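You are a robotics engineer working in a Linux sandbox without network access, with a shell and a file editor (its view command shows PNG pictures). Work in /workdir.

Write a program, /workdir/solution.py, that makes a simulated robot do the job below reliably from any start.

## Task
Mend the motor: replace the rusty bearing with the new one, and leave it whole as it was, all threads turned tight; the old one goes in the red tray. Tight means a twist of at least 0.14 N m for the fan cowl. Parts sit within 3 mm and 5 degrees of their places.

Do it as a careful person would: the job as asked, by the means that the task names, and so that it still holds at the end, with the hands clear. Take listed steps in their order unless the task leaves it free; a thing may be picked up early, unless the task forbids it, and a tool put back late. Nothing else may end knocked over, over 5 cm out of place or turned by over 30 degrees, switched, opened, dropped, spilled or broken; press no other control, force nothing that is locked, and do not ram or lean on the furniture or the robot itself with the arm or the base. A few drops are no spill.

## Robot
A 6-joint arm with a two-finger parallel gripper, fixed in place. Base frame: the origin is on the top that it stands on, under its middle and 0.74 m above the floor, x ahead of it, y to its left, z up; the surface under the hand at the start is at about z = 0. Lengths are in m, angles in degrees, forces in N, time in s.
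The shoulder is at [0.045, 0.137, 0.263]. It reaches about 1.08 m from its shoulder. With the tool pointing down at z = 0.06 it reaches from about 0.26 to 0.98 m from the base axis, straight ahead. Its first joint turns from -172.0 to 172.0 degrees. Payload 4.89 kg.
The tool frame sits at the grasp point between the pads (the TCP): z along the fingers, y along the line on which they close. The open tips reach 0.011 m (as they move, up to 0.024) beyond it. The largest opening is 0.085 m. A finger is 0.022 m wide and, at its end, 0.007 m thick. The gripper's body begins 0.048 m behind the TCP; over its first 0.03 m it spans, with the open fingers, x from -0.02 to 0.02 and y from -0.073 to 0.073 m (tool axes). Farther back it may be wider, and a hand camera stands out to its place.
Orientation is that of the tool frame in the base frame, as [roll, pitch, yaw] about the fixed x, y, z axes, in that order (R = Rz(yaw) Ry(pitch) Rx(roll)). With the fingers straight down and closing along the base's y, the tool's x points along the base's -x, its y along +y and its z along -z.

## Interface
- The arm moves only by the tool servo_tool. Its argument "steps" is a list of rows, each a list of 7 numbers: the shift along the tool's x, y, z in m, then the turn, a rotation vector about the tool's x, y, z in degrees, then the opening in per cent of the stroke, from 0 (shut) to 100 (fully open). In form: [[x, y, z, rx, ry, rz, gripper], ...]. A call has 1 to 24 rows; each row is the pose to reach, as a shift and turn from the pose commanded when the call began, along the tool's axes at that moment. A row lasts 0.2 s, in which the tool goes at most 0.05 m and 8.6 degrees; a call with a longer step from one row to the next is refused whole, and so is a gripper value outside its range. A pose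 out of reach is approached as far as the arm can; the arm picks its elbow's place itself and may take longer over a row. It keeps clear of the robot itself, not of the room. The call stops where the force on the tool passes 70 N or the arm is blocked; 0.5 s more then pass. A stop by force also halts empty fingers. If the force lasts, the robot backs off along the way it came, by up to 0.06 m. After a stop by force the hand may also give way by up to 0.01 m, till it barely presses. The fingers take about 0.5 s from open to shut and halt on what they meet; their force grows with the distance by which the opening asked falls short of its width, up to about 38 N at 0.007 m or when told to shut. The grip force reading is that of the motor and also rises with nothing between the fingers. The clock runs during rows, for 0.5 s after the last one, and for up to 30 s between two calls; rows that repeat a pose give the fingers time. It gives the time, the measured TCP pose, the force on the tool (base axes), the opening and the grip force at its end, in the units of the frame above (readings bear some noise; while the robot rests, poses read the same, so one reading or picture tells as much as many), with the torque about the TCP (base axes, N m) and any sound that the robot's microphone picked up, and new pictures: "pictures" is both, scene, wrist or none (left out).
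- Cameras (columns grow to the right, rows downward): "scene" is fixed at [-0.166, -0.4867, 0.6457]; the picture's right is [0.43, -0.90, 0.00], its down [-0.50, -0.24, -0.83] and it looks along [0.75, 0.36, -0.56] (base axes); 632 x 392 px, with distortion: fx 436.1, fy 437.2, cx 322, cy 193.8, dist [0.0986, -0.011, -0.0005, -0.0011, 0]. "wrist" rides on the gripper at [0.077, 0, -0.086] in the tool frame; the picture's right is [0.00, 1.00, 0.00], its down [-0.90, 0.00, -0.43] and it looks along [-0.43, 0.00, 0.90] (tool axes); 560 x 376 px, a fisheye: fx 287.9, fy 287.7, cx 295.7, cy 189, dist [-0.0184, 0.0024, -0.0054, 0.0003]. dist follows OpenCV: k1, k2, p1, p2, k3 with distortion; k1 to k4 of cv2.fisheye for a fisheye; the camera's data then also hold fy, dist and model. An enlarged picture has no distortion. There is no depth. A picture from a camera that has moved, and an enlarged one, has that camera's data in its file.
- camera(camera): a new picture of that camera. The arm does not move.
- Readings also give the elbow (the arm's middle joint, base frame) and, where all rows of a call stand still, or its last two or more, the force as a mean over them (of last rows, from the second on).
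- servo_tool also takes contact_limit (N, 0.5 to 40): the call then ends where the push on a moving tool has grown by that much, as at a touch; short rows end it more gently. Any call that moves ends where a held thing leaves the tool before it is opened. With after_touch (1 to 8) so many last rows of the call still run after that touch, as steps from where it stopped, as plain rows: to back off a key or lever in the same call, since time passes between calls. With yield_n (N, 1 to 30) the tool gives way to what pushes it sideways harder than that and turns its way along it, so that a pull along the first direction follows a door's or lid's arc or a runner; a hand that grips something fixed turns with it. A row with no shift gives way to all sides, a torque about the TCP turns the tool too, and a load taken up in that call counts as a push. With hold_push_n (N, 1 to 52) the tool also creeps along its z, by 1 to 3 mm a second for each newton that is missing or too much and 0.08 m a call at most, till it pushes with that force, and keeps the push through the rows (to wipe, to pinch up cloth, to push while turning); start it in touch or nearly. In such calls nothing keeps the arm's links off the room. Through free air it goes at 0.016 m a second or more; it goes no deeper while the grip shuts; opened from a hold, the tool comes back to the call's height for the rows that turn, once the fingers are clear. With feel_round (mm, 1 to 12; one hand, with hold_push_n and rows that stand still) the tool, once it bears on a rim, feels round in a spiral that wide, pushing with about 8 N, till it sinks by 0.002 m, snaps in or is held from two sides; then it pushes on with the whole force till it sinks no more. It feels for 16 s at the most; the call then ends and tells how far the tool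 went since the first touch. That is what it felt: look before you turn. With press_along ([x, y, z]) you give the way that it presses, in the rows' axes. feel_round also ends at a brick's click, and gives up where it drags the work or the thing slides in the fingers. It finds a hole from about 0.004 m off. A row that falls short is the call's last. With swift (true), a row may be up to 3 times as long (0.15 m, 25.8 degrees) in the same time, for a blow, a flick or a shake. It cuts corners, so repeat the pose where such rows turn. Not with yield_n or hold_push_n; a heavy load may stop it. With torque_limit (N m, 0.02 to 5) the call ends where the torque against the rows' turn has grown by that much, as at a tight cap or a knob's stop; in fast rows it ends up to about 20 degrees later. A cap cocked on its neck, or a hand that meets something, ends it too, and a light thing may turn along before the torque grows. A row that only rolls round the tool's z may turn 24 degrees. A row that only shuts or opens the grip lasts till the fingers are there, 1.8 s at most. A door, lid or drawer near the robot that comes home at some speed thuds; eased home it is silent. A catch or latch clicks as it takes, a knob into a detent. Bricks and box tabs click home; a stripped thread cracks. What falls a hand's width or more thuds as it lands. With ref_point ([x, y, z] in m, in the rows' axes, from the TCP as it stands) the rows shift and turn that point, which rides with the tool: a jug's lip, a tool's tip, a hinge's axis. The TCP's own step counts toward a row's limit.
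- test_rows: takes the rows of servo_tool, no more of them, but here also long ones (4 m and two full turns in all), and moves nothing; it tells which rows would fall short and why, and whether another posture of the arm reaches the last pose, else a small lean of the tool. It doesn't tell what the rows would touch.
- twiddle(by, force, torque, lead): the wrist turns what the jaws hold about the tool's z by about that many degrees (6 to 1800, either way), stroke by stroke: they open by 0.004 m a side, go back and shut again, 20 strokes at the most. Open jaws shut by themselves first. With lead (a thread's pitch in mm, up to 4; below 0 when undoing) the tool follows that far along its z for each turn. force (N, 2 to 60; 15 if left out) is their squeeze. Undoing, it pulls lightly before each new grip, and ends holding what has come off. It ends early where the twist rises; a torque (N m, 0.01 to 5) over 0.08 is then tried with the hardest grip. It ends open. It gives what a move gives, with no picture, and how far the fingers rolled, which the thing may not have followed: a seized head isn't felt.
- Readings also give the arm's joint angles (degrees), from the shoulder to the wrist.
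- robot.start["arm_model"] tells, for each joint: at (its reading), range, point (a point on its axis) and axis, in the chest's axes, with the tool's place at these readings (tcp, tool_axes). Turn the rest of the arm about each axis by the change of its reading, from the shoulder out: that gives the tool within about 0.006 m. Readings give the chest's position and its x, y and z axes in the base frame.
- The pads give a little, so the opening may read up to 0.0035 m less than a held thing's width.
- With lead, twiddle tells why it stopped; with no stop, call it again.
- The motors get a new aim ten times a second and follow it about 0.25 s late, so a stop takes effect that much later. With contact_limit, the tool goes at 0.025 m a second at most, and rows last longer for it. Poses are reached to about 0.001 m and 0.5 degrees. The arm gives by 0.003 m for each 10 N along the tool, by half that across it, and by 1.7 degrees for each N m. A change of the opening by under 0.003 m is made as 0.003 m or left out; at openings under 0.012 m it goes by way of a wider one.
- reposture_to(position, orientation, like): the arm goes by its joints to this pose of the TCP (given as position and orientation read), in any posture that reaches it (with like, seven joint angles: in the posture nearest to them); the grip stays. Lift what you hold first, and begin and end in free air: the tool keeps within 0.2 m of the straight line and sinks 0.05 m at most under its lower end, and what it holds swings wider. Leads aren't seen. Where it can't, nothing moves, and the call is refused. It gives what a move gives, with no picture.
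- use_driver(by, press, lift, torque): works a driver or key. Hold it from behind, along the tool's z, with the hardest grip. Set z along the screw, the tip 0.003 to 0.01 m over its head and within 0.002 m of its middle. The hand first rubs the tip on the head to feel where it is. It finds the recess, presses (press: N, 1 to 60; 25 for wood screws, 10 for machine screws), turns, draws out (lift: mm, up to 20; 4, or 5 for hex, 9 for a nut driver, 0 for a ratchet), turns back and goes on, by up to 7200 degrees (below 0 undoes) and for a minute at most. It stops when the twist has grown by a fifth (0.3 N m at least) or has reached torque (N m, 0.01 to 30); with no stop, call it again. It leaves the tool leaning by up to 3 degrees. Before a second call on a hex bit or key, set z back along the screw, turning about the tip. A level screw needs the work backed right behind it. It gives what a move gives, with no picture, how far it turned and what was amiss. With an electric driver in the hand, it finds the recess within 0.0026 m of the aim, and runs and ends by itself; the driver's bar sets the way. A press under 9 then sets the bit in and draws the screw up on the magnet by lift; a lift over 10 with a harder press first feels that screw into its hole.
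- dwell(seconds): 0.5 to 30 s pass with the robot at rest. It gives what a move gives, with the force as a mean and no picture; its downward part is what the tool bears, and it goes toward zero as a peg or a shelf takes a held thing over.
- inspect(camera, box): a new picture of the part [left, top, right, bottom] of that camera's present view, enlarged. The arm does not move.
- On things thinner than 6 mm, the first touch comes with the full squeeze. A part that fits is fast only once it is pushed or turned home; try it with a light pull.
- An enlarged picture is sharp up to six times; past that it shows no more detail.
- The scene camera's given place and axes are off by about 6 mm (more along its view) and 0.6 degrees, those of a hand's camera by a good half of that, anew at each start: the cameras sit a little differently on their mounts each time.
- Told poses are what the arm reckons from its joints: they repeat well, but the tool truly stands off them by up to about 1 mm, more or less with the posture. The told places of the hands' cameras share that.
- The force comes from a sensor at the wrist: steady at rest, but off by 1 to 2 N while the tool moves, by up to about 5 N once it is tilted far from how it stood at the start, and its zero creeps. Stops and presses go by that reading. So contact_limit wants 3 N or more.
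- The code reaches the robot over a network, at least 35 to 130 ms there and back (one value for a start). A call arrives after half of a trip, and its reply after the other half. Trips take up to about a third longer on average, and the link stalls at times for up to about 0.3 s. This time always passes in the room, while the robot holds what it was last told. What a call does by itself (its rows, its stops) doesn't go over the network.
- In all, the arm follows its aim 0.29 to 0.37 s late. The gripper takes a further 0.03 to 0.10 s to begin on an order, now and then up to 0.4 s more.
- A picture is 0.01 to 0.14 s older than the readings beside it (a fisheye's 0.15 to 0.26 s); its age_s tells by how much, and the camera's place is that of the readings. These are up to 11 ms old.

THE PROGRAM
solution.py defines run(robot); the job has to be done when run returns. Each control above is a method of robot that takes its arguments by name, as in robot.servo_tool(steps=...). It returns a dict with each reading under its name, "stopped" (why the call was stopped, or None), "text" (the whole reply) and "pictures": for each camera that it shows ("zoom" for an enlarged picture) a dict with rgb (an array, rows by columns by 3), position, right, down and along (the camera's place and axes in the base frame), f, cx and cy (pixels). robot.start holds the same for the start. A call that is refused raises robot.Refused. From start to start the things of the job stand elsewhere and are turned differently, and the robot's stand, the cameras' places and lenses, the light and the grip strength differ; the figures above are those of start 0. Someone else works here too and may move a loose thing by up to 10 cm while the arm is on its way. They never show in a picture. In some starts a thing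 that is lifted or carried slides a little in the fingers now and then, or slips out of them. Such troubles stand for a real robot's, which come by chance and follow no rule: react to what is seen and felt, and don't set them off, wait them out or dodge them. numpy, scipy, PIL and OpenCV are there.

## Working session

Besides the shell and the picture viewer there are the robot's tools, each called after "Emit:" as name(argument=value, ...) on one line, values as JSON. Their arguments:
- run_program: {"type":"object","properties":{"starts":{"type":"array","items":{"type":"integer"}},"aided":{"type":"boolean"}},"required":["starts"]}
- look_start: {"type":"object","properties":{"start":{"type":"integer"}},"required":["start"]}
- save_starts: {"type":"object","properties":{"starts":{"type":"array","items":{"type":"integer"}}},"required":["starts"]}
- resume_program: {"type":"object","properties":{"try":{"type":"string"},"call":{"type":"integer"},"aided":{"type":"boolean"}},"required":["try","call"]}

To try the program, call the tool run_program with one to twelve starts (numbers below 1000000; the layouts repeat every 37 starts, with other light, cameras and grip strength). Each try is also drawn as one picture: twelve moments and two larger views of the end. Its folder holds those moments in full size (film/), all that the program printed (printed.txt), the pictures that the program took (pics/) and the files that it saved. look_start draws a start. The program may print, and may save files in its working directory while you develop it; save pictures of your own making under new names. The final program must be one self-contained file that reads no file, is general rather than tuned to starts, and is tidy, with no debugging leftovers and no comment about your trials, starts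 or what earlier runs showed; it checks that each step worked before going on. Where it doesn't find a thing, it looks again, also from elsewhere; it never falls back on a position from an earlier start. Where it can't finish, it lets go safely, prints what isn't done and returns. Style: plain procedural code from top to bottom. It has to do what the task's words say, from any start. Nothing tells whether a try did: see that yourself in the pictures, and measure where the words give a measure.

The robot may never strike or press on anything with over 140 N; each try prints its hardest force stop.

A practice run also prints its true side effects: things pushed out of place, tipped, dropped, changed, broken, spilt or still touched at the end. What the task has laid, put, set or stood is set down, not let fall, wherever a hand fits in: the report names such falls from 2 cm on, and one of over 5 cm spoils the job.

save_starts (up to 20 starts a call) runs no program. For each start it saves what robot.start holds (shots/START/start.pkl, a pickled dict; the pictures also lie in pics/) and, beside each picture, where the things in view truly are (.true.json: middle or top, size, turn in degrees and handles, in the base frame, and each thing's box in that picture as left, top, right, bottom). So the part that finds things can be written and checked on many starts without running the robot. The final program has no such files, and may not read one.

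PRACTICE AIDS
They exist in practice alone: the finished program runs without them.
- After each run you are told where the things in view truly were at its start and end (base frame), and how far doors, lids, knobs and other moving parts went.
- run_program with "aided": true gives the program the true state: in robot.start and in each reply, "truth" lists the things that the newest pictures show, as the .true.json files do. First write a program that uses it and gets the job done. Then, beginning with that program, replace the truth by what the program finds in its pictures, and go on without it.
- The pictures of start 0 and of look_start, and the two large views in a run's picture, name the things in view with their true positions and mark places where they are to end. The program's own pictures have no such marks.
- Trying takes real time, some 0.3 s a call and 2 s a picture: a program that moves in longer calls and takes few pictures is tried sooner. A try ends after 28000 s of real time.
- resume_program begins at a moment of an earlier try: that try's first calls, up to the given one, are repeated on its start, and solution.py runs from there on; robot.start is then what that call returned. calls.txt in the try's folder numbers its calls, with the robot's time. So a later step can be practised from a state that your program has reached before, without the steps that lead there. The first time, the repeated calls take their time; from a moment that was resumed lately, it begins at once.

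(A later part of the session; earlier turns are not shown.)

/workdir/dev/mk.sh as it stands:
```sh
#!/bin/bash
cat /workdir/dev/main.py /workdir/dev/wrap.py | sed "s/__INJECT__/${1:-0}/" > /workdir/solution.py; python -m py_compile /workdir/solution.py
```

```bash
cd /workdir; sed -n 1,520p dev/main.py
```

```text
"""Replace the rusty rear bearing of a small upright motor.

The cowl is unscrewed, the fan, the end shield and the old bearing are pulled off the shaft, and
the motor is built up again round the new bearing. Every part is found by the concentric rings on
its upper face. Lengths are in m, angles in degrees, forces in N.
"""
from collections import namedtuple
from itertools import product
from types import SimpleNamespace

import cv2
import numpy as np
from scipy import ndimage
from scipy.optimize import least_squares
from scipy.spatial.transform import Rotation

# seat: height of the part's underside on the motor; reach: TCP above that underside in a grip;
# press_gap: opening to press it home with; rings, under: radii of the edges on its two faces.
Part = namedtuple("Part", "name width height seat reach press_gap rings under")
COWL = Part("fan cowl", 0.056, 0.056, 0.088, 0.040, None,
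            (0.028, 0.0236, 0.0196, 0.01755, 0.01355, 0.01155), (0.0283, 0.0254))
FAN = Part("fan", 0.046, 0.014, 0.122, 0.0235, 0.014, (0.02305, 0.02095, 0.00825, 0.00405), (0.0233, 0.004))
SHIELD = Part("end shield", 0.050, 0.023, 0.096, 0.0235, 0.019, (0.01945, 0.00575), (0.025, 0.0229))
OLD = Part("rusty bearing", 0.030, 0.009, 0.106, 0.0245, None, *[(0.015, 0.01245, 0.0077, 0.005)] * 2)
NEW = Part("new bearing", 0.030, 0.009, 0.106, 0.0245, 0.014, *[(0.0144, 0.0124, 0.00755, 0.0057)] * 2)

# top: middle of a part's upper face; normal: the way in which that face looks.
Pose = namedtuple("Pose", "top normal")

SHAFT_TIP = 0.138
COWL_TOP = COWL.seat + COWL.height
COWL_TWIST = 0.25
TRAY_FLOOR = 0.004
SIGN_DISTANCE = 0.43  # the sign over the bench's back edge hangs this far behind the motor
CARRY_HEIGHT, SURVEY_HEIGHT, SIGN_CLEARANCE = 0.21, 0.36, 0.58

STROKE = 0.085
FINGERTIP = 0.0242  # the nearly shut fingers end this far beyond the TCP
HAND_LENGTH = 0.24  # from the wrist to the TCP
BASE_AXIS = np.array([0.06, 0.0])
SHOULDER_OFFSET = 0.1335
SIDEWAYS_GIVE = 0.00015  # of the arm, in m for each N
MAST_ANGLE = -103  # past this the first joint brings the arm up against the mast on its stand
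UP = np.array([0.0, 0.0, 1.0])
LEAN_CAMERA_UP, LEAN_CAMERA_DOWN = 78, -48  # how far the hand can lean close over the bench
UPRIGHT = 8  # a part that leans less than this is taken as standing
LEAST_SHARE = 0.55  # of a face's rings that have to be seen
TRIES = 8

arm = SimpleNamespace()  # the robot, its last reading and the pose commanded to it
bench = SimpleNamespace()  # what has been found on the bench so far


class Unfinished(Exception):
    """The job cannot go on."""


class Retry(Exception):
    """The part is not where or as it should be and has to be taken afresh."""


class NoRoom(Retry):
    """The hand or the arm cannot get to the part."""


# ---------------------------------------------------------------- pictures

def project(pic, points):
    """Pixels of points of the base frame."""
    axes = np.array([pic["right"], pic["down"], pic["along"]])
    local = (np.asarray(points, float) - pic["position"]) @ axes.T
    x, y = np.moveaxis(local[..., :2] / np.maximum(local[..., 2:], 1e-6), -1, 0)
    radius = np.maximum(np.hypot(x, y), 1e-9)
    if pic.get("model") == "fisheye":
        angle = np.arctan(radius)
        scale = angle * np.polyval([*pic["dist"][::-1], 1], angle**2) / radius
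        u, v = x * scale, y * scale
    else:
        k1, k2, p1, p2, k3 = pic.get("dist", [0] * 5)
        scale = np.polyval([k3, k2, k1, 1], radius**2)
        u = x * scale + 2 * p1 * x * y + p2 * (radius**2 + 2 * x * x)
        v = y * scale + 2 * p2 * x * y + p1 * (radius**2 + 2 * y * y)
    pixels = np.stack([pic["cx"] + pic["f"] * u, pic["cy"] + pic.get("fy", pic["f"]) * v], -1)
    return np.where((radius < 1.6)[..., None], pixels, -9.0)


def colours(pic, points):
    """Colours seen at an array of points; NaN outside the picture."""
    pixels = project(pic, points).astype(np.float32)
    rgb = cv2.remap(pic["rgb"].astype(np.float32), pixels.reshape(len(pixels), -1, 2), None,
                    cv2.INTER_LINEAR, borderValue=(np.nan,) * 3)
    return rgb.reshape(*pixels.shape[:-1], 3)


def smoothed(pic):
    return dict(pic, rgb=cv2.GaussianBlur(pic["rgb"], (5, 5), 0.9))


def is_green(rgb):
    red, green, blue = np.moveaxis(rgb, -1, 0)
    return (green**2 > 1.25 * (red + 2) * (blue + 2)) & (green > 0.93 * np.maximum(red, blue))


def is_red(rgb):
    red, green, blue = np.moveaxis(rgb, -1, 0)
    return (red > 1.7 * np.maximum(green, blue) + 8) & (green < 1.35 * blue + 6)


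def level_grid(centre, span, pitch):
    ticks = np.arange(-int(span / pitch), int(span / pitch) + 1) * pitch
    x, y = np.meshgrid(ticks, ticks, indexing="ij")
    return np.stack([x, y, np.zeros_like(x)], -1) + centre


def circle(radius, count=72):
    angles = np.linspace(0, 2 * np.pi, count, endpoint=False)
    return radius * np.stack([np.cos(angles), np.sin(angles), np.zeros(count)], -1)


def unit(vector):
    return vector / (np.linalg.norm(vector) + 1e-12)


def angle(first, second):
    return np.degrees(np.arctan2(np.linalg.norm(np.cross(first, second)), first @ second))


def tipping(start, end):
    """The shortest rotation that takes one direction to another."""
    return Rotation.from_rotvec(angle(start, end) * unit(np.cross(start, end)), degrees=True)


def tilt(pose):
    return angle(pose.normal, UP)


def lies_flat(pose):
    return not 25 < tilt(pose) < 155


def best(scores, grid):
    return scores.max(), grid.reshape(-1, 3)[scores.argmax()]


def peaks(scores, grid, count, apart, least=0):
    """The best points of a scored grid, at some distance from each other."""
    for _ in range(count):
        score, point = best(scores, grid)
        if score > least:
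            yield point
        scores = np.where(np.linalg.norm(grid - point, axis=-1) < apart, 0, scores)


def motor_candidates(pic):
    """Places where a black cylinder seems to stand over a dark plate on the green bench."""
    pic = smoothed(pic)
    grid = level_grid(np.zeros(3), 0.85, 0.005)
    toward = (pic["position"] - grid) * [1, 1, 0]
    toward /= np.linalg.norm(toward, axis=-1, keepdims=True) + 1e-9
    across = np.cross(UP, toward)
    level = np.median(pic["rgb"][is_green(pic["rgb"].astype(float))][:, 1])

    def sample(offsets):
        return np.stack([colours(pic, grid + a * toward + b * across + z * UP) for a, b, z in offsets])

    def dark(rgb, limit):
        return ((rgb.max(-1) < limit * level) & ~is_green(rgb)).mean(0)

    cowl = sample([(0, b, z) for b in (-0.02, 0, 0.02) for z in (0.095, 0.115, 0.135)])
    beside = sample([(0, -0.04, 0.12), (0, 0.04, 0.12), (-0.04, 0, COWL_TOP)])
    plate = sample([p + 0.01 * UP for p in circle(0.046, 8) if p[0] > -0.01])
    around = sample([p for p in circle(0.1, 16) if p[0] > -0.01])
    scores = 2 * dark(cowl, 0.75) + 1 - dark(beside, 0.75) + dark(plate, 1.3) + is_green(around).mean(0)
    in_reach = np.abs(np.linalg.norm(grid, axis=-1) - 0.58) < 0.27
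    return [point[:2] for point in peaks(ndimage.gaussian_filter(scores, 1) * in_reach, grid, 3, 0.08)]


def red_tray(pic, near, span):
    """Middle of the largest broad red patch, or None."""
    grid = level_grid([*near, 0.02], span, 0.002)
    red = ndimage.binary_fill_holes(is_red(colours(smoothed(pic), grid)))
    labels, count = ndimage.label(ndimage.binary_opening(red, iterations=10))
    if not count:
        return None
    patch = labels == 1 + np.bincount(labels.ravel())[1:].argmax()
    return grid[patch].mean(0)[:2] if patch.sum() * 0.002**2 > 0.004 else None


def ring_scores(pic, radii, centre, normal, span, pitch):
    """For each point of a grid on a plane, how well edges run round it at the radii (up to 1)."""
    flat = level_grid(np.zeros(3), span + max(radii), pitch)
    grid = centre + flat @ tipping(UP, normal).as_matrix().T
    view = cv2.GaussianBlur(np.log(colours(pic, grid) + 12), (5, 5), 0.9)
    slope = np.nan_to_num(np.gradient(view, axis=0) + 1j * np.gradient(view, axis=1))
    edges = (slope**2).sum(-1) / ((np.abs(slope) ** 2).sum(-1) + 0.006)
    offsets = level_grid(np.zeros(3), max(radii) + 2 * pitch, pitch) @ [1, 1j, 0]
    bands = [np.clip(1 - np.abs(np.abs(offsets) - radius) / pitch, 0, 1) for radius in radii]
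    kernel = np.mean([band / band.sum() for band in bands], 0) * np.exp(2j * np.angle(offsets))
    scores = cv2.filter2D(edges.real, -1, kernel.real) + cv2.filter2D(edges.imag, -1, kernel.imag)
    return np.where(np.abs(flat).max(-1) <= span, scores, 0), grid


def best_rings(pic, radii, centre, normal, span, rises, pitch):
    """Score and middle of the best rings on several parallel planes."""
    trials = [best(*ring_scores(pic, radii, centre + rise * normal, normal, span, pitch)) for rise in rises]
    return max(trials, key=lambda trial: trial[0])


def fit_rings(pic, radii, centre, normal):
    """Fit concentric circles to the edges near them: centre, normal and share of them seen."""
    spokes = np.tile(circle(1.0), (len(radii), 1))
    sizes = np.repeat(radii, len(spokes) // len(radii))
    first, plane = np.array([*centre, 0, 0]), tipping(UP, normal)

    def lean(values):
        return plane * Rotation.from_rotvec([*values[3:], 0])

    def misfit(values, rays, wanted):
        axis = lean(values).apply(UP)
        hits = pic["position"] + rays * ((values[:3] - pic["position"]) @ axis / (rays @ axis))[:, None]
        prior = (values - first) * [0.02, 0.02, 0.02, 0.002, 0.002]
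        return np.r_[np.linalg.norm(hits - values[:3], axis=1) - wanted, prior]

    values = first
    for window in (0.0014, 0.001, 0.0007):
        lengths = sizes[:, None] + np.arange(-window, window, 0.00005)
        lines = values[:3] + lean(values).apply(spokes)[:, None] * lengths[..., None]
        profile = cv2.GaussianBlur(np.log(colours(pic, lines) + 12), (9, 1), 2)
        contrast = np.nan_to_num(np.linalg.norm(profile[:, 8:] - profile[:, :-8], axis=-1))
        edge = contrast.argmax(1)
        sharp = (contrast.max(1) > 0.06) & (edge > 0) & (edge < contrast.shape[1] - 1)
        rays = lines[np.arange(len(lines)), edge + 4][sharp] - pic["position"]
        fit = least_squares(misfit, values, args=(rays, sizes[sharp]), loss="cauchy", f_scale=0.00015,
                            x_scale=[0.001] * 3 + [0.03] * 2)
        values = fit.x
    return values[:3], lean(values).apply(UP), (np.abs(fit.fun[:-5]) < 0.0003).sum() / len(sizes)


def face_fits(pic, part, upper, centre, normal):
    """Tell apart, by their colour and by the fan's blades, the faces whose rings are alike."""
    inner, outer = (np.nan_to_num(colours(pic, centre + tipping(UP, normal).apply(circle(radius, 144))))
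                    for radius in (0.01, 0.016))
    red, green, blue = np.median(inner, 0)
    bladed = np.abs(np.diff(np.log(outer[:, 1] + 12))).mean() > 0.075
    if part in (OLD, NEW):
        return (blue > 1.35 * max(red, green)) == (part is NEW)
    if part is COWL:
        return green < 130
    if part is FAN and upper:
        return bladed
    return not bladed and green > 70 and blue < 1.5 * red and green < 1.3 * red


def pose_in(pic, part, guess, span, rises):
    """A part's pose near a guessed one, from the face turned to the camera, and the share seen."""
    side = np.sign(guess.normal @ (pic["position"] - guess.top))
    radii, depth = (part.rings, 0) if side > 0 else (part.under, part.height)
    score, centre = best_rings(pic, radii, guess.top - depth * guess.normal, side * guess.normal, span, rises, 0.0005)
    centre, outward, share = fit_rings(pic, radii, centre, side * guess.normal)
    if score < 0.3 or not face_fits(pic, part, side > 0, centre, outward):
        share = 0
    return Pose(centre + depth * side * outward, side * outward), share


def above_bench(part, pose):
    lowest = pose.top[2] - part.height * max(0, pose.normal[2]) - part.width / 2 * np.hypot(*pose.normal[:2])
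    return lowest > -0.006


def likely_poses(pic, part, near):
    """The poses round a point, however tilted, that suit one picture best."""
    sight = unit(pic["position"] - near)
    ways = np.vstack([circle(np.sin(lean), int(1 + 42 * np.sin(lean))) + np.cos(lean) * UP
                      for lean in np.radians([0, 10, 20, 30, 40, 90])])
    for radii, depth, side in ((part.rings, 0, 1), (part.under, part.height, -1)):
        trials = [(*best_rings(pic, radii, near, way, 0.03, np.arange(-4, 5) * 0.009, 0.001), way)
                  for way in ways[ways @ sight > 0.25]]
        for _, centre, way in sorted(trials, key=lambda trial: -trial[0])[:5]:
            pose, share = pose_in(pic, part, Pose(centre - depth * way, side * way), 0.003, (-0.004, 0, 0.004))
            if share > 0.4 and above_bench(part, pose):
                yield pose


def shares_seen(pics, part, pose):
    """How much of a part in a given pose each picture shows, the best first."""
    fits = [pose_in(pic, part, pose, 0.006, (-0.003, 0, 0.003)) for pic in pics]
    return sorted((share * (angle(seen.normal, pose.normal) < 10) for seen, share in fits), reverse=True)


# ---------------------------------------------------------------- the arm

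def call(control, **arguments):
    arm.reading = getattr(arm.robot, control)(**arguments)
    arm.snapped |= "snap" in arm.reading["text"]
    return arm.reading


def measured_place():
    return np.array(arm.reading["position"], float)


def measured_turn():
    return Rotation.from_euler("xyz", arm.reading["orientation"], degrees=True)


def adopt_measured_pose():
    arm.place, arm.turn = measured_place(), measured_turn()


def push():
    """Force with which the hand presses down."""
    return arm.reading["wrist_force"][2]


def first_joint(place):
    x, y = np.moveaxis(place[..., :2] - BASE_AXIS, -1, 0)
    return np.degrees(np.arctan2(y, x) - np.arcsin(SHOULDER_OFFSET / np.hypot(x, y).clip(SHOULDER_OFFSET)))


def swung_back(xy):
    """A place swung round the base, if need be, until the first joint keeps its least angle."""
    swing = Rotation.from_euler("z", max(0, arm.least_angle - first_joint(xy)), degrees=True)
    return BASE_AXIS + swing.as_matrix()[:2, :2] @ (xy - BASE_AXIS)


def at_ease(xy, nearest=0.36, farthest=0.83):
    """The nearest place at which the arm is neither cramped nor stretched out."""
    distance = np.linalg.norm(xy - BASE_AXIS)
    return swung_back(BASE_AXIS + (xy - BASE_AXIS) * np.clip(distance, nearest, farthest) / distance)


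def pointing_down(place, roll):
    """The fingers straight down at a place, with the last joint at the given angle."""
    return Rotation.from_euler("xyz", [180, 0, 180 + first_joint(place) - roll], degrees=True)


def camera_toward(place, way, limit=170):
    """The fingers straight down, the camera on the given side as far as the last joint allows."""
    roll = first_joint(place) - np.degrees(np.arctan2(-way[1], -way[0]))
    return pointing_down(place, np.clip((roll + 180) % 360 - 180, -limit, limit))


def working_turn(xy):
    """Keep the camera's side of the hand away from the leaflet, or from the motor when beside it."""
    outward = xy - bench.motor
    return camera_toward(xy, outward if 0.02 < np.linalg.norm(outward) < 0.16 else bench.front, 150)


def leaning(xy, way, lean):
    """The hand leaning back in a direction, the camera on top for a positive lean, else below."""
    return camera_toward(xy, way if lean < 0 else -way) * Rotation.from_euler("y", lean, degrees=True)


def straightened(turn):
    return tipping(turn.apply(UP), -UP) * turn


def path_to(place, turn):
    """Shift and swing to a pose in the tool's axes, rolling the way round that the wrist can."""
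    swing = (arm.turn.inv() * turn).as_rotvec(degrees=True)
    roll = arm.reading["joint angles"][-1] + swing[2] + first_joint(place) - first_joint(arm.place)
    if abs(roll) > 180 and abs(swing[2]) > 20:
        swing *= 1 - 360 / np.linalg.norm(swing)
    return arm.turn.inv().apply(place - arm.place), swing


def move(place=None, turn=None, step=0.04, **options):
    """Go straight to a pose and let the arm settle; return whether a touch ended the move."""
    place = arm.place if place is None else np.array(place, float)
    turn = arm.turn if turn is None else turn
    for _ in range(20):
        shift, swing = path_to(place, turn)
        count = int(max(1, np.ceil(np.linalg.norm(shift) / step - 0.01), np.ceil(np.linalg.norm(swing) / 8)))
        shares = np.minimum(np.arange(1, min(count + 2, 22) + 1) / count, 1)
        rows = [[*(share * shift).tolist(), *(share * swing).tolist(), arm.opening] for share in shares]
        reading = call("servo_tool", steps=rows, **options)
        stop, way, done = reading["stopped"] or "", arm.turn.apply(shift), shares[-1]
        if "measured one" in stop:
            adopt_measured_pose()
        else:
            if stop:
                done = np.clip((measured_place() - arm.place) @ way / (way @ way + 1e-12), 0, 1)
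            arm.place = arm.place + done * way
            arm.turn = arm.turn * Rotation.from_rotvec(done * swing, degrees=True)
        if "passed its limit" in stop or "blocked" in stop:
            adopt_measured_pose()
            raise Unfinished("the arm has run into something")
        if "out of reach" in reading["text"]:
            adopt_measured_pose()
            raise NoRoom("the arm does not reach that way")
        if arm.held and abs(reading["grip_width"] - arm.held.width) > 0.005:
            bench.seen[arm.held], arm.held = measured_place()[:2], None
            raise Retry("it slipped out of the fingers")
        if "left the tool" not in stop and (stop or done == 1):
            return bool(stop)
    raise Unfinished("a move does not come to its end")


def at_height(z):
    return np.array([*arm.place[:2], z])


def rise(z, step=0.02):
    if arm.place[2] < z:
        move(at_height(z), step=step)


def lower(z, step=0.005):
    """Go down feeling for a touch; return whether there was one."""
    return move(at_height(z), step=step, contact_limit=4)


def open_to(width):
    arm.opening = float(min(100, 100 * width / STROKE))
    arm.held = None
    move()


def go_over(xy, z, turn=None):
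    """Cross at a safe height with the fingers down, then come down to z over a place."""
    turn = working_turn(xy) if turn is None else turn
    if np.linalg.norm(xy - arm.place[:2]) < 0.02 and (arm.turn.inv() * turn).magnitude() < 0.2:
        height = max(z, arm.place[2])
        move([*xy, height], turn)
    else:
        height = max(z, CARRY_HEIGHT)
        rise(CARRY_HEIGHT)
        if angle(arm.turn.apply(UP), -UP) > 5 or first_joint(arm.place) < arm.least_angle - 1:
            move([*swung_back(arm.place[:2]), arm.place[2]], straightened(arm.turn), step=0.02)
        move([*swung_back(xy), height], straightened(turn), step=0.02 if arm.held else 0.04)
    miss = np.linalg.norm(measured_place() - [*xy, height])
    if miss > 0.0012 or (measured_turn().inv() * turn).magnitude() > 0.012:
        adopt_measured_pose()
        move([*xy, height], turn, step=0.02)
    if height > z + 0.001 and move([*xy, z], step=0.01, contact_limit=6):
        rise(CARRY_HEIGHT)
        raise Retry("something is in the way")


def reachable(place, turn):
    shift, swing = path_to(np.array(place), turn)
    reply = arm.robot.test_rows(steps=[[*shift.tolist(), *swing.tolist(), arm.opening]])
    return "short" not in reply["text"]


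# ---------------------------------------------------------------- looking

def corrected(pic):
    return dict(pic, position=pic["position"] + measured_turn().apply(arm.camera_error))


def wrist_picture():
    return corrected(arm.robot.camera(camera="wrist")["pictures"]["wrist"])


def close_up(point, radius):
    """An enlarged wrist picture of the surroundings of a point."""
    start = arm.robot.start
    lens = start["pictures"]["wrist"]
    since = measured_turn() * Rotation.from_euler("xyz", start["orientation"], degrees=True).inv()
    lens = dict(lens, position=measured_place() + since.apply(lens["position"] - start["position"]),
                **{axis: since.apply(lens[axis]) for axis in ("right", "down", "along")})
    size = np.array(lens["rgb"].shape[1::-1])
    half = int(np.clip(lens["f"] * radius / np.linalg.norm(point - lens["position"]), 20, size.min() / 2))
    middle = np.clip(project(lens, point), half, size - half).astype(int)
    reply = arm.robot.inspect(camera="wrist", box=[*(middle - half).tolist(), *(middle + half).tolist()])
    return corrected(reply["pictures"]["zoom"])


def look_at(part, top, span=0.012, rises=(-0.005, 0, 0.005)):
    """The pose of a part that a close-up shows about upright with its top near a point, or None."""
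    guess = Pose(np.array(top, float), UP)
    pose, share = pose_in(close_up(guess.top, part.width / 2 + span + 0.005), part, guess, span, rises)
    return pose if share >= LEAST_SHARE and above_bench(part, pose) else None


def on_shaft(pose):
    return np.linalg.norm(pose.top[:2] - bench.motor) < 0.005 and tilt(pose) < 20


def look_on_motor(part):
    """The part's pose if it is on the shaft, at its seat or above it."""
    top = part.seat + part.height
    go_over(bench.motor, max(0.19, top + 0.06))
    pose = look_at(part, [*bench.motor, top + 0.008], rises=np.arange(-0.008, 0.013, 0.004))
    return pose if pose and on_shaft(pose) else None


def look_in_hand(part):
    """The pose of the part between the fingers."""
    guess = measured_place() + (part.height - part.reach) * UP
    return look_at(part, guess, 0.008, (-0.008, -0.004, 0, 0.004))


def look_around(part):
    """The part's pose, seen from close by, if it stands anywhere in the wrist camera's view."""
    below = np.array([*arm.place[:2], part.height + 0.002])
    scores, grid = ring_scores(wrist_picture(), part.rings, below, UP, 0.33, 0.001)
    for point in peaks(scores, grid, 3, 0.02, 0.33):
        pose = look_at(part, point)
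        if pose and part is SHIELD:  # its hollow side can pass for its top
            turned = Pose(pose.top - part.height * UP, -UP)
            turned, share = pose_in(close_up(pose.top, 0.045), part, turned, 0.012, np.arange(-4, 2) * 0.005)
            if share > 0.85:
                return turned
        if pose:
            go_over(pose.top[:2], pose.top[2] + 0.06)
            return look_at(part, pose.top)
    return None


def examine(part, point):
    """The share that two views show of the part, however it lies near a point, and its pose."""
    pics, poses = [], []
    for way in circle(1, 8)[:, :2]:
        xy = at_ease(point[:2] + 0.6 * (CARRY_HEIGHT - point[2]) * way)
        turn = camera_toward(xy, way)
        if (xy - bench.motor) @ bench.front > -0.02 and reachable([*xy, CARRY_HEIGHT], turn):
            go_over(xy, CARRY_HEIGHT, turn)
            pics.append(close_up(point, 0.06))
```

```bash
cd /workdir; sed -n 520,1004p dev/main.py
```

```text
            pics.append(close_up(point, 0.06))
            poses += likely_poses(pics[-1], part, point)
    rated = [(shares_seen(pics, part, pose) + [0], pose) for pose in poses]
    shares, pose = max(rated, key=lambda trial: sum(trial[0]), default=([0, 0], None))
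    return shares[1], pose


def turn_round(near):
    """Stand high over a place three ways, so that the bench all round it can be seen."""
    xy = at_ease(near, 0.42, 0.78)
    for roll in (-120, 0, 120):
        go_over(xy, SURVEY_HEIGHT, pointing_down(xy, roll))
        yield


def viewpoints(near):
    """Go to ever more places from which the bench round a point can be seen."""
    go_over(at_ease(near), CARRY_HEIGHT)
    yield
    yield from turn_round(bench.motor)
    for side in (0.25, -0.25):
        yield from turn_round(bench.motor + 0.15 * bench.front + side * bench.along)


def survey():
    return [smoothed(wrist_picture()) for _ in turn_round(bench.motor)]


def changed_places():
    """The motor's top and the places on the bench that no longer look as they did at first."""
    grid = level_grid([*bench.motor, 0.015], 0.45, 0.003)
    changed = False
    for first, now in zip(bench.at_first, survey()):
        change = np.log((colours(now, grid) + 12) / (colours(first, grid) + 12))
        changed |= np.linalg.norm(change - np.nanmedian(change, (0, 1)), axis=-1) > 0.3
    offsets = grid[..., :2] - bench.motor
    changed &= (offsets @ bench.front > -0.08) & (np.linalg.norm(offsets, axis=-1) > 0.05)
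    blots = ndimage.gaussian_filter(1.0 * ndimage.binary_opening(changed), 4)
    return [np.array([*bench.motor, SHAFT_TIP]), *(spot + 0.01 * UP for spot in peaks(blots, grid, 10, 0.05, 0.2))]


def search_bench(part):
    """The pose of a loose part: it is looked for standing first, then lying in any way."""
    for _ in viewpoints(bench.seen[part]):
        pose = look_around(part)
        if pose:
            return pose
    arm.least_angle = MAST_ANGLE
    trials = []
    for point in changed_places():
        trials.append(examine(part, point))
        share, pose = max(trials, key=lambda trial: trial[0])
        if share > 0.72:
            break
    if share < LEAST_SHARE:
        raise Unfinished(f"the {part.name} is nowhere to be seen")
    return pose


def find_tray():
    """Stand over the red tray and note its middle."""
    for _ in viewpoints(bench.tray):
        for _ in range(3):
            middle = red_tray(wrist_picture(), arm.place[:2], 0.35)
            if middle is None:
                break
            bench.tray = middle
            if np.linalg.norm(at_ease(middle) - arm.place[:2]) < 0.03:
                return
            go_over(at_ease(middle), CARRY_HEIGHT)
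    raise Unfinished("the red tray is nowhere to be seen")


def room_round(free, pitch):
    """For each point of a grid, the distance to the nearest one that is not free."""
    return pitch * ndimage.distance_transform_edt(np.pad(ndimage.median_filter(free, 3), 1))[1:-1, 1:-1]


def handy(grid, slack=0):
    """Which points of a grid lie well in front of the motor and in easy reach."""
    offsets = grid[..., :2] - bench.motor
    reach = np.linalg.norm(grid[..., :2] - BASE_AXIS, axis=-1)
    in_front = (offsets @ bench.front > 0.12 - slack) & (np.linalg.norm(offsets, axis=-1) > 0.21 - slack)
    in_swing = first_joint(grid) > (MAST_ANGLE if slack else arm.least_angle)
    return in_front & in_swing & (reach > 0.37) & (reach < 0.83 + slack)


def free_spot():
    """A place on the bare bench with room for a part and the fingers."""
    for slack, side in product((0, 0.06), (0, 0.12, -0.12)):
        xy = at_ease(bench.motor + 0.23 * bench.front + side * bench.along)
        go_over(xy, CARRY_HEIGHT)
        grid = level_grid([*xy, 0], 0.3, 0.004)
        room = room_round(is_green(colours(smoothed(wrist_picture()), grid)), 0.004)
        distance = np.linalg.norm(grid[..., :2] - bench.motor, axis=-1)
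        usable = handy(grid, slack) & (room > 0.06)
        if usable.any():
            return best((1 + np.minimum(room, 0.08) - 0.2 * distance) * usable, grid)[1][:2]
    raise Unfinished("there is no free place on the bench")


def can_lean(spot, way):
    """Whether the arm can lay the hand down from a place in a direction, its own joints well up."""
    wrist = spot + HAND_LENGTH * way
    aside = (np.degrees(np.arctan2(way[1], way[0])) - first_joint(wrist) + 180) % 360 - 180
    return way @ bench.front > 0.4 and 35 < abs(aside) < 80 and 0.42 < np.linalg.norm(wrist - BASE_AXIS) < 0.8


def turning_place():
    """A place on the bare bench and a direction from it in which the hand has room to lie down."""
    grid = level_grid([*bench.motor, 0], 0.9, 0.005)
    bare = np.any([is_green(colours(pic, grid)) for pic in survey()], 0)
    outline = cv2.convexHull(cv2.findNonZero(bare.astype(np.uint8)))
    beyond = cv2.fillConvexPoly(np.zeros(bare.shape, np.uint8), outline, 1) == 0
    clearance = room_round(bare | beyond, 0.005)

    def merit(spot, way):
        lane = (spot + np.outer(np.arange(0, 0.31, 0.02), way) - grid[0, 0, :2]) / 0.005
        room = ndimage.map_coordinates(clearance, lane.T, order=0).min()
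        return min(room, 0.1) - 0.1 * np.linalg.norm(spot - bench.motor)

    spots = grid[handy(grid) & (room_round(bare, 0.005) > 0.07)][::7, :2]
    options = [(spot, way) for spot in spots for way in circle(1, 24)[:, :2] if can_lean(spot, way)]
    if not options:
        raise Unfinished("there is no room on the bench to turn a part over")
    return max(options, key=lambda option: merit(*option))


# ---------------------------------------------------------------- finding the motor

def approach(xy):
    """Bring the hand from its start to high over a place, keeping hand and upper arm off the sign."""
    here, z = arm.place[:2], arm.place[2]
    outward = unit(here - BASE_AXIS)
    behind = (xy - here) @ bench.front - SIGN_DISTANCE
    if behind > 0:
        aside = here - np.clip(0.12 - behind, 0, 0.04) * bench.front
        way = [[*aside, z], [*aside, max(z, min(z + 0.12, 0.5))],
               [*at_ease(aside, 0, 0.49), SIGN_CLEARANCE], [*at_ease(xy, 0, 0.49), SIGN_CLEARANCE]]
    else:
        outward -= min(0, outward @ bench.front) * bench.front
        way = [[*(here + max(0, 0.45 - np.linalg.norm(here - BASE_AXIS)) * outward), z]]
    for place in [*way, [*xy, SURVEY_HEIGHT]]:
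        if move(place, step=0.02, contact_limit=8):
            raise Unfinished("the way to the motor is blocked")


def calibrate(guess):
    """Find the motor's axis and the wrist camera's offset from three views of the cowl."""
    blocks, tops = [], []
    for roll in (120, 0, -120):
        go_over(guess, CARRY_HEIGHT, pointing_down(guess, roll))
        pose = look_at(COWL, [*guess, COWL_TOP], 0.016, (-0.008, -0.004, 0, 0.004, 0.008))
        if not pose:
            return False
        blocks.append(np.hstack([-measured_turn().as_matrix(), np.eye(3)[:, :2]]))
        tops.append(pose.top - COWL_TOP * UP)
    blocks, tops = np.vstack(blocks), np.concatenate(tops)
    answer = np.linalg.lstsq(blocks, tops, rcond=None)[0]
    if np.abs(blocks @ answer - tops).max() > 0.0015:
        return False
    arm.camera_error += answer[:3]
    bench.motor = answer[3:]
    return True


def find_motor():
    """Pick the motor and the red tray out of the scene picture, then measure from close by."""
    for attempt in range(3):
        scene = arm.robot.camera(camera="scene")["pictures"]["scene"]
        for guess in motor_candidates(scene):
            bench.tray = red_tray(scene, guess, 0.35)
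            if bench.tray is None:
                continue
            bench.motor, bench.along = guess, unit(guess - bench.tray)
            bench.front = np.array([bench.along[1], -bench.along[0]])
            approach(guess)
            go_over(guess, SURVEY_HEIGHT - 0.04, pointing_down(guess, 120))
            pose = look_at(COWL, [*guess, COWL_TOP], 0.06, (-0.007, 0, 0.007))
            if pose and calibrate(pose.top[:2]):
                return
            rise(SURVEY_HEIGHT)
        move(at_height(0.45 + 0.08 * attempt), step=0.02, contact_limit=8)
    raise Unfinished("the motor is nowhere to be seen")


def spare_leaflet():
    """Where the shoulder would sweep into the leaflet, swing little farther than the motor needs."""
    corner = bench.motor - 0.21 * bench.along - 0.33 * bench.front
    if np.linalg.norm(corner - BASE_AXIS) < 0.25:
        arm.least_angle = max(MAST_ANGLE, first_joint(bench.motor) - 18)


# ---------------------------------------------------------------- handling the parts

def gripping_turn(pose, spin=0):
    """How to hold the hand across a loose part's width, the fingers clear of its neighbours."""
    xy = pose.top[:2]
    way = working_turn(xy).apply([1, 0, 0])
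    if lies_flat(pose):
        gaps = [np.r_[xy - other, 0] for other in bench.seen.values() if np.linalg.norm(xy - other) > 0.03]
        gap = min(gaps, key=np.linalg.norm, default=way)
        if np.linalg.norm(gap) < 0.11 and np.linalg.norm(xy - bench.motor) > 0.16:
            way = gap if gap @ way > 0 else -gap
        way = Rotation.from_euler("z", spin, degrees=True).apply(way)
    else:
        camera = xy + 0.08 * unit(pose.normal[:2]) - bench.motor
        crowded = np.linalg.norm(camera) < 0.08 or camera @ bench.front < -0.02
        way = -pose.normal if crowded and way @ pose.normal < 0 else pose.normal
    beside_motor = pose.top[2] < COWL.seat and np.linalg.norm(xy - bench.motor) < 0.09
    return leaning(xy, way, -15) if beside_motor else camera_toward(xy, way)


def reach_round(part, pose, turn, shift=0):
    """Lower the open fingers round a part, a little aside if asked; return whether they get there."""
    middle = pose.top - part.height / 2 * pose.normal
    deeper = 0.0035 if part is OLD and on_shaft(pose) else 0.008 * np.hypot(*pose.normal[:2])
    z = max(FINGERTIP, middle[2] + part.reach - part.height / 2 - deeper)
    try:
        go_over(middle[:2] + turn.apply([shift, 0, -0.012])[:2], z + 0.045, turn)
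        if not lower(z, step=0.004) or arm.place[2] < z + 0.003:
            return True
    except Retry:
        pass
    rise(z + 0.045)
    return False


def feel_for_room(part, pose):
    """Try one way after another to get the narrowly opened fingers round a hemmed-in part."""
    open_to(part.width + 0.006)
    spins = (0, 22, -22, 45, -45, 68, -68, 90) if lies_flat(pose) else (0,)
    return any(reach_round(part, pose, gripping_turn(pose, spin), shift)
               for spin in spins for shift in (0.008, -0.008))


def grasp(part, pose, turn):
    """Get the fingers round a part, see that it is still there and shut them."""
    open_to(part.width + 0.025)
    if not reach_round(part, pose, turn):
        if on_shaft(pose) or not feel_for_room(part, pose):
            raise NoRoom("the fingers do not go down round it")
    elif tilt(pose) < UPRIGHT:
        there = look_at(part, pose.top, 0.008, (0,))
        if not there or np.linalg.norm(there.top - pose.top) > 0.004:
            raise Retry("it is not between the fingers")
    open_to(0)
    if abs(arm.reading["grip_width"] - part.width) > 0.004:
        raise Retry("the fingers did not get hold of it")
    arm.held = part


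def unscrew():
    for _ in range(3):
        reading = call("twiddle", by=-1440, lead=-2, force=30, torque=0.6)
        adopt_measured_pose()
        if "still held" in reading["text"]:
            return
        if "rose" in reading["text"]:  # it rests against the start of its thread
            call("twiddle", by=180, lead=2, force=30, torque=COWL_TWIST)
    arm.held = None
    raise Retry("it does not come off its thread")


def pull_off():
    """Draw the held part up until it is free, giving way sideways so that it does not jam."""
    start = measured_place()[2]
    while push() < -3 or measured_place()[2] < start + 0.004:
        if push() < -50 or arm.place[2] > start + 0.05:
            raise Retry("it is stuck")
        give = SIDEWAYS_GIVE * np.array(arm.reading["wrist_force"][:2])
        move(arm.place + [*give, 0.003], step=0.002)


def release(part):
    bench.seen[part] = arm.place[:2]
    open_to(part.width + 0.015)
    rise(part.height + 0.06)


def set_down(part, xy, turn):
    """Lower the held part until it bears on the bench, and let go."""
    go_over(xy, part.reach + 0.03, turn)
    if not lower(0.012, step=0.002):
        raise Retry("nothing bears it")
    release(part)


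def stand_up(part, pose):
    """Set a toppled part down as nearly upright as the hand can turn it, so that it rights itself."""
    arm.least_angle = MAST_ANGLE
    spot, way = turning_place()
    grasp(part, pose, gripping_turn(pose))
    pull_off()
    if tilt(pose) > 135:
        set_down(part, spot, camera_toward(spot, way))
        pose = Pose(np.array([*spot, 0]), -UP)
        grasp(part, pose, leaning(spot, way, LEAN_CAMERA_DOWN))
    x, _, z = arm.turn.inv().apply(pose.normal)
    lean = np.clip(np.degrees(np.arctan2(x, -z)), LEAN_CAMERA_DOWN, LEAN_CAMERA_UP)
    set_down(part, spot, leaning(spot, way, lean))


def take(part):
    """Get a part into the hand, upright, from the motor or from wherever it lies."""
    open_to(STROKE)
    by_motor = np.linalg.norm(bench.seen[part] - bench.motor) < 0.1
    pose = by_motor and look_on_motor(part) or search_bench(part)
    bench.seen[part] = pose.top[:2]
    if on_shaft(pose):
        grasp(part, Pose(np.array([*bench.motor, pose.top[2]]), UP), working_turn(bench.motor))
        if part is COWL:
            unscrew()
        else:
            pull_off()
        rise(SHAFT_TIP + part.reach + 0.015, step=0.005)
    elif tilt(pose) < UPRIGHT:
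        grasp(part, pose, gripping_turn(pose))
    else:
        stand_up(part, pose)
        raise Retry("it had to be stood up first")
    rise(CARRY_HEIGHT)


def park(part):
    pose = Pose(np.array([*free_spot(), part.height]), UP)
    set_down(part, pose.top[:2], gripping_turn(pose))
    if not look_at(part, pose.top, 0.016):
        raise Retry("it does not stand where it was put")


def scrap(part):
    """Lay the held part in the red tray, leaning the hand toward where the arm is at ease."""
    find_tray()
    way = unit(at_ease(bench.tray) - bench.tray)
    z = TRAY_FLOOR + FINGERTIP + 0.004  # fingertips pressed on the light tray would make it jump
    for lean in (0, 10, 20, 30):
        turn = leaning(bench.tray, way, lean) if lean else working_turn(bench.tray)
        wrist = bench.tray - HAND_LENGTH * turn.apply(UP)[:2]
        if first_joint(wrist) > arm.least_angle and reachable([*bench.tray, z - 0.005], turn):
            break
    go_over(bench.tray, z + 0.025, turn)
    lower(z, step=0.002)
    release(part)
    if not in_tray(part):
        raise Retry("it does not lie in the red tray")


def in_tray(part):
    find_tray()
    pose = look_at(part, [*bench.tray, TRAY_FLOOR + part.height], 0.05, (0,))
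    return bool(pose) and pose.top[2] < TRAY_FLOOR + part.height + 0.01


def put_on_shaft(part):
    """Line the held part up with the shaft and lower it until it bears just above its seat."""
    bench.seen[part] = bench.motor
    go_over(bench.motor, SHAFT_TIP + part.reach + 0.02)
    pose = look_in_hand(part)
    if not pose or tilt(pose) > 6 or np.linalg.norm(pose.top[:2] - bench.motor) > 0.005:
        park(part)
        raise Retry("it sits askew in the fingers")
    underside = pose.top - part.height * pose.normal - measured_place()
    move([*(bench.motor - underside[:2]), arm.place[2]])
    seated = part.seat - underside[2]
    lower(seated - 0.003, step=0.003)
    if measured_place()[2] > seated + 0.0045:
        move(hold_push_n=14, feel_round=3)
    if measured_place()[2] > seated + (0.018 if part is NEW else 0.007):
        rise(CARRY_HEIGHT, step=0.005)
        park(part)
        raise Retry("it does not go onto the shaft")


def press_home(part):
    """Press a part down the shaft with the fingertips, one on either side of the shaft."""
    home = part.seat + part.height + FINGERTIP
    open_to(part.width + 0.015)
    go_over(bench.motor, SHAFT_TIP + FINGERTIP + 0.012)
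    open_to(part.press_gap)
    lower(home - 0.004, step=0.003)
    if measured_place()[2] > home + (0.018 if part is NEW else 0.007):
        raise Retry("it stands too high to be pressed")
    while not (arm.snapped and part is not NEW) and arm.place[2] > home - 0.03:
        if push() > (42 if part is NEW and measured_place()[2] < home + 0.0015 else 52):
            break
        arm.opening = 100 * arm.reading["grip_width"] / STROKE
        move(arm.place - 0.002 * UP, step=0.001)
    gap = measured_place()[2] - home
    rise(measured_place()[2] + 0.003, step=0.005)
    rise(CARRY_HEIGHT - 0.02)
    if gap > 0.002 or not (arm.snapped or part is NEW):
        raise Retry("it did not go home")


def screw_on(part):
    """Turn the held cowl onto its thread, then try that it bears the twist."""
    for _ in range(2):
        reading = call("twiddle", by=1440, lead=2, force=30, torque=COWL_TWIST)
        if "rose" in reading["text"]:
            break
    adopt_measured_pose()
    open_to(0)
    for _ in range(12):
        move(turn=arm.turn * Rotation.from_rotvec([0, 0, 0.7], degrees=True))
        twist = arm.reading["moment"][2]
        if twist > 0.8 * COWL_TWIST:
            break
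    open_to(STROKE)
    if twist < 0.8 * COWL_TWIST:
        raise Retry("it does not turn tight")


def refit(part):
    arm.snapped = False
    put_on_shaft(part)
    if part is COWL:
        screw_on(part)
    else:
        press_home(part)
    open_to(STROKE)
    pose = look_on_motor(part)
    if not pose or tilt(pose) > 4 or pose.top[2] > part.seat + part.height + 0.003:
        raise Retry("it does not sit in its place")


def relax():
    """Take the strain off the arm, open the fingers and lift them clear."""
    arm.held = None
    move(measured_place())
    open_to(min(STROKE, arm.reading["grip_width"] + 0.015))
    rise(CARRY_HEIGHT, step=0.01)


def handle(part, deliver):
    """Take a part and deliver it, beginning afresh whenever that goes wrong."""
    for _ in range(TRIES):
        try:
            if arm.held is not part:
                take(part)
            deliver(part)
            return
        except Retry as trouble:
            reason = f"{part.name}: {trouble}"
            print(reason)
            if arm.held is None or arm.place[2] < CARRY_HEIGHT - 0.001:
                relax()
            if isinstance(trouble, NoRoom) and deliver is scrap and in_tray(part):
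                return
    raise Unfinished(reason)


def let_go_safely():
    try:
        if arm.held:
            rise(CARRY_HEIGHT, step=0.005)
            park(arm.held)
        relax()
    except (Unfinished, Retry, arm.robot.Refused) as trouble:
        print(f"The hand could not be cleared: {trouble}.")


def run(robot):
    vars(arm).update(robot=robot, reading=robot.start, opening=100.0, held=None, snapped=False,
                     camera_error=np.zeros(3), least_angle=MAST_ANGLE)
    adopt_measured_pose()
    steps = [(COWL, park), (FAN, park), (SHIELD, park), (OLD, scrap),
             (NEW, refit), (SHIELD, refit), (FAN, refit), (COWL, refit)]
    try:
        find_motor()
        spare_leaflet()
        bench.at_first = survey()
        bench.seen = dict.fromkeys((COWL, FAN, SHIELD, OLD, NEW), bench.motor)
        bench.seen[NEW] = search_bench(NEW).top[:2]
        while steps:
            handle(*steps[0])
            steps.pop(0)
        steps.append((OLD, scrap))
        if not in_tray(OLD):
            handle(OLD, scrap)
        go_over(bench.motor, SURVEY_HEIGHT - 0.05)
        print("The motor is mended and the rusty bearing lies in the red tray.")
    except (Unfinished, Retry, robot.Refused) as trouble:
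        let_go_safely()
        print(f"Stopped: {trouble}. Not done:", ", ".join(f"{do.__name__} the {part.name}" for part, do in steps))
```

```bash
cd /workdir; cat dev/wrap.py; cat dev/t19.py; dev/mk.sh
```

```text
# ======== development wrapper
import pickle as _pk, builtins as _b, traceback as _tb, sys as _sys
_LOG = open('log.txt', 'w')
def _log(*a): _b.print(*a, file=_LOG, flush=True)
def print(*a):
    _log('PRINT', *a); _b.print(*a)
_T = {}
_INJECT = __INJECT__
class _Robot:
    def __init__(s, r): s.r = r; s.start = r.start; s.Refused = r.Refused; s.n = 0; s.drops = 0; s.rng = np.random.default_rng(int(r.start['pictures']['scene']['rgb'].sum()))
    def __getattr__(s, name):
        def f(**kw):
            s.n += 1
            who = '>'.join([x.name for x in _tb.extract_stack()[:-1] if x.name not in ('call', 'move', 'run', 'handle', '<module>') and x.name in globals()][-3:])
            drop = (name == 'servo_tool' and _INJECT and arm.held and s.drops < 3 and len(kw['steps']) > 4 and 'contact_limit' not in kw
                    and abs(kw['steps'][-1][4]) < 5 and s.rng.random() < _INJECT)
            if drop:
                s.drops += 1; k = s.rng.integers(1, len(kw['steps']) - 2); wide = 100 * (arm.held.width + 0.01) / STROKE
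                s.r.servo_tool(steps=[x[:6] + [x[6] if i < k else wide] for i, x in enumerate(kw['steps'][:k + 3])])
                s.r.dwell(seconds=1); s.n += 2
                kw = dict(steps=[[0] * 7]); print('INJECT', arm.held.name, who)
            try:
                r = getattr(s.r, name)(**kw)
                if drop: r['stopped'] = 'measured one'
            except s.Refused as e:
                _log(s.n, who, name, 'REFUSED', e); raise
            extra = [l[:130] for l in r['text'].split('\n') if not l.startswith(('time_s', 'position', 'orientation', 'wrist_force', 'moment', 'grip_width', 'grasp_force', 'joint', 'elbow', 'chest', 'mean force'))]
            if name in ('camera', 'inspect'):
                pic = list(r['pictures'].values())[0]
                _pk.dump(dict(pic, tcp=measured_place(), ori=arm.reading['orientation'], err=arm.camera_error.copy(), truth=r.get('truth')), open(f'{s.n:03d}.pkl', 'wb'))
                _log(s.n, who, name)
            elif name == 'test_rows': _log(s.n, who, name, r['text'])
            else: _log(s.n, who, f"t={r.get('time_s')} p={r.get('position')} o={r.get('orientation')} F={r.get('wrist_force')} Mz={r['moment'][2]} w={r.get('grip_width')} j6={r['joint angles'][-1]}", ' | '.join(extra))
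            for t in r.get('truth') or []:
                if 'centre' in t:
                    o = _T.get(t['name'])
                    if o is None or np.abs(np.array(o['centre']) - t['centre']).max() > 0.0015 or abs(o['tilt'] - t['tilt']) > 1:
                        _log('      true', t['name'], t['centre'], 'tilt', t['tilt']); _T[t['name']] = t
            return r
        return f
_look = look_at
_pose_in = pose_in
def pose_in(*a):
    r = _pose_in(*a); _T['last'] = r; return r
def look_at(part, *a, **k):
    f = _look(part, *a, **k); p, sh = _T['last']
    _log('      face', part.name, p.top.round(4), 'share', round(sh, 2), 'tilt', round(tilt(p), 1), 'OK' if f else 'NONE')
    return f
def _spy(name):
    g = globals()[name]
    def f(*a, **k):
        r = g(*a, **k); _log('      ', name, [getattr(x, 'name', x) for x in a], '->', r); return r
    globals()[name] = f
for _n in ('examine', 'changed_places', 'turning_place'): _spy(_n)
_run = run
def run(robot):
    np.set_printoptions(suppress=True, precision=4)
    try: _run(_Robot(robot))
    except Exception:
        _log(_tb.format_exc()); raise
    _log('motor', getattr(bench, 'motor', None), 'err', arm.camera_error)
import glob,re,sys,numpy as np
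for f in sorted(glob.glob('runs/*/log.txt'),key=lambda f:(int(f.split('start')[1].split('/')[0])%37,f)):
    L=open(f).read().split('\n'); out=[];last=None
    for l in L:
        m=re.match(r'\d+ (\S+) t=(\S+) p=\[(.*?)\]',l)
        if m: last=(m[2],m[3])
        m=re.match(r'\s+true leaflet \[(.*?)\]',l)
        if m: out.append((np.array([float(x) for x in m[1].split(',')])[:2],last))
    if len(out)>1:
        k=int(f.split('start')[1].split('/')[0])
        print(k%37,f.split('/')[1],out[0][0],'->',out[-1][0],round(np.linalg.norm(out[0][0]-out[-1][0]),3),[o[1] and o[1][0] for o in out])
```

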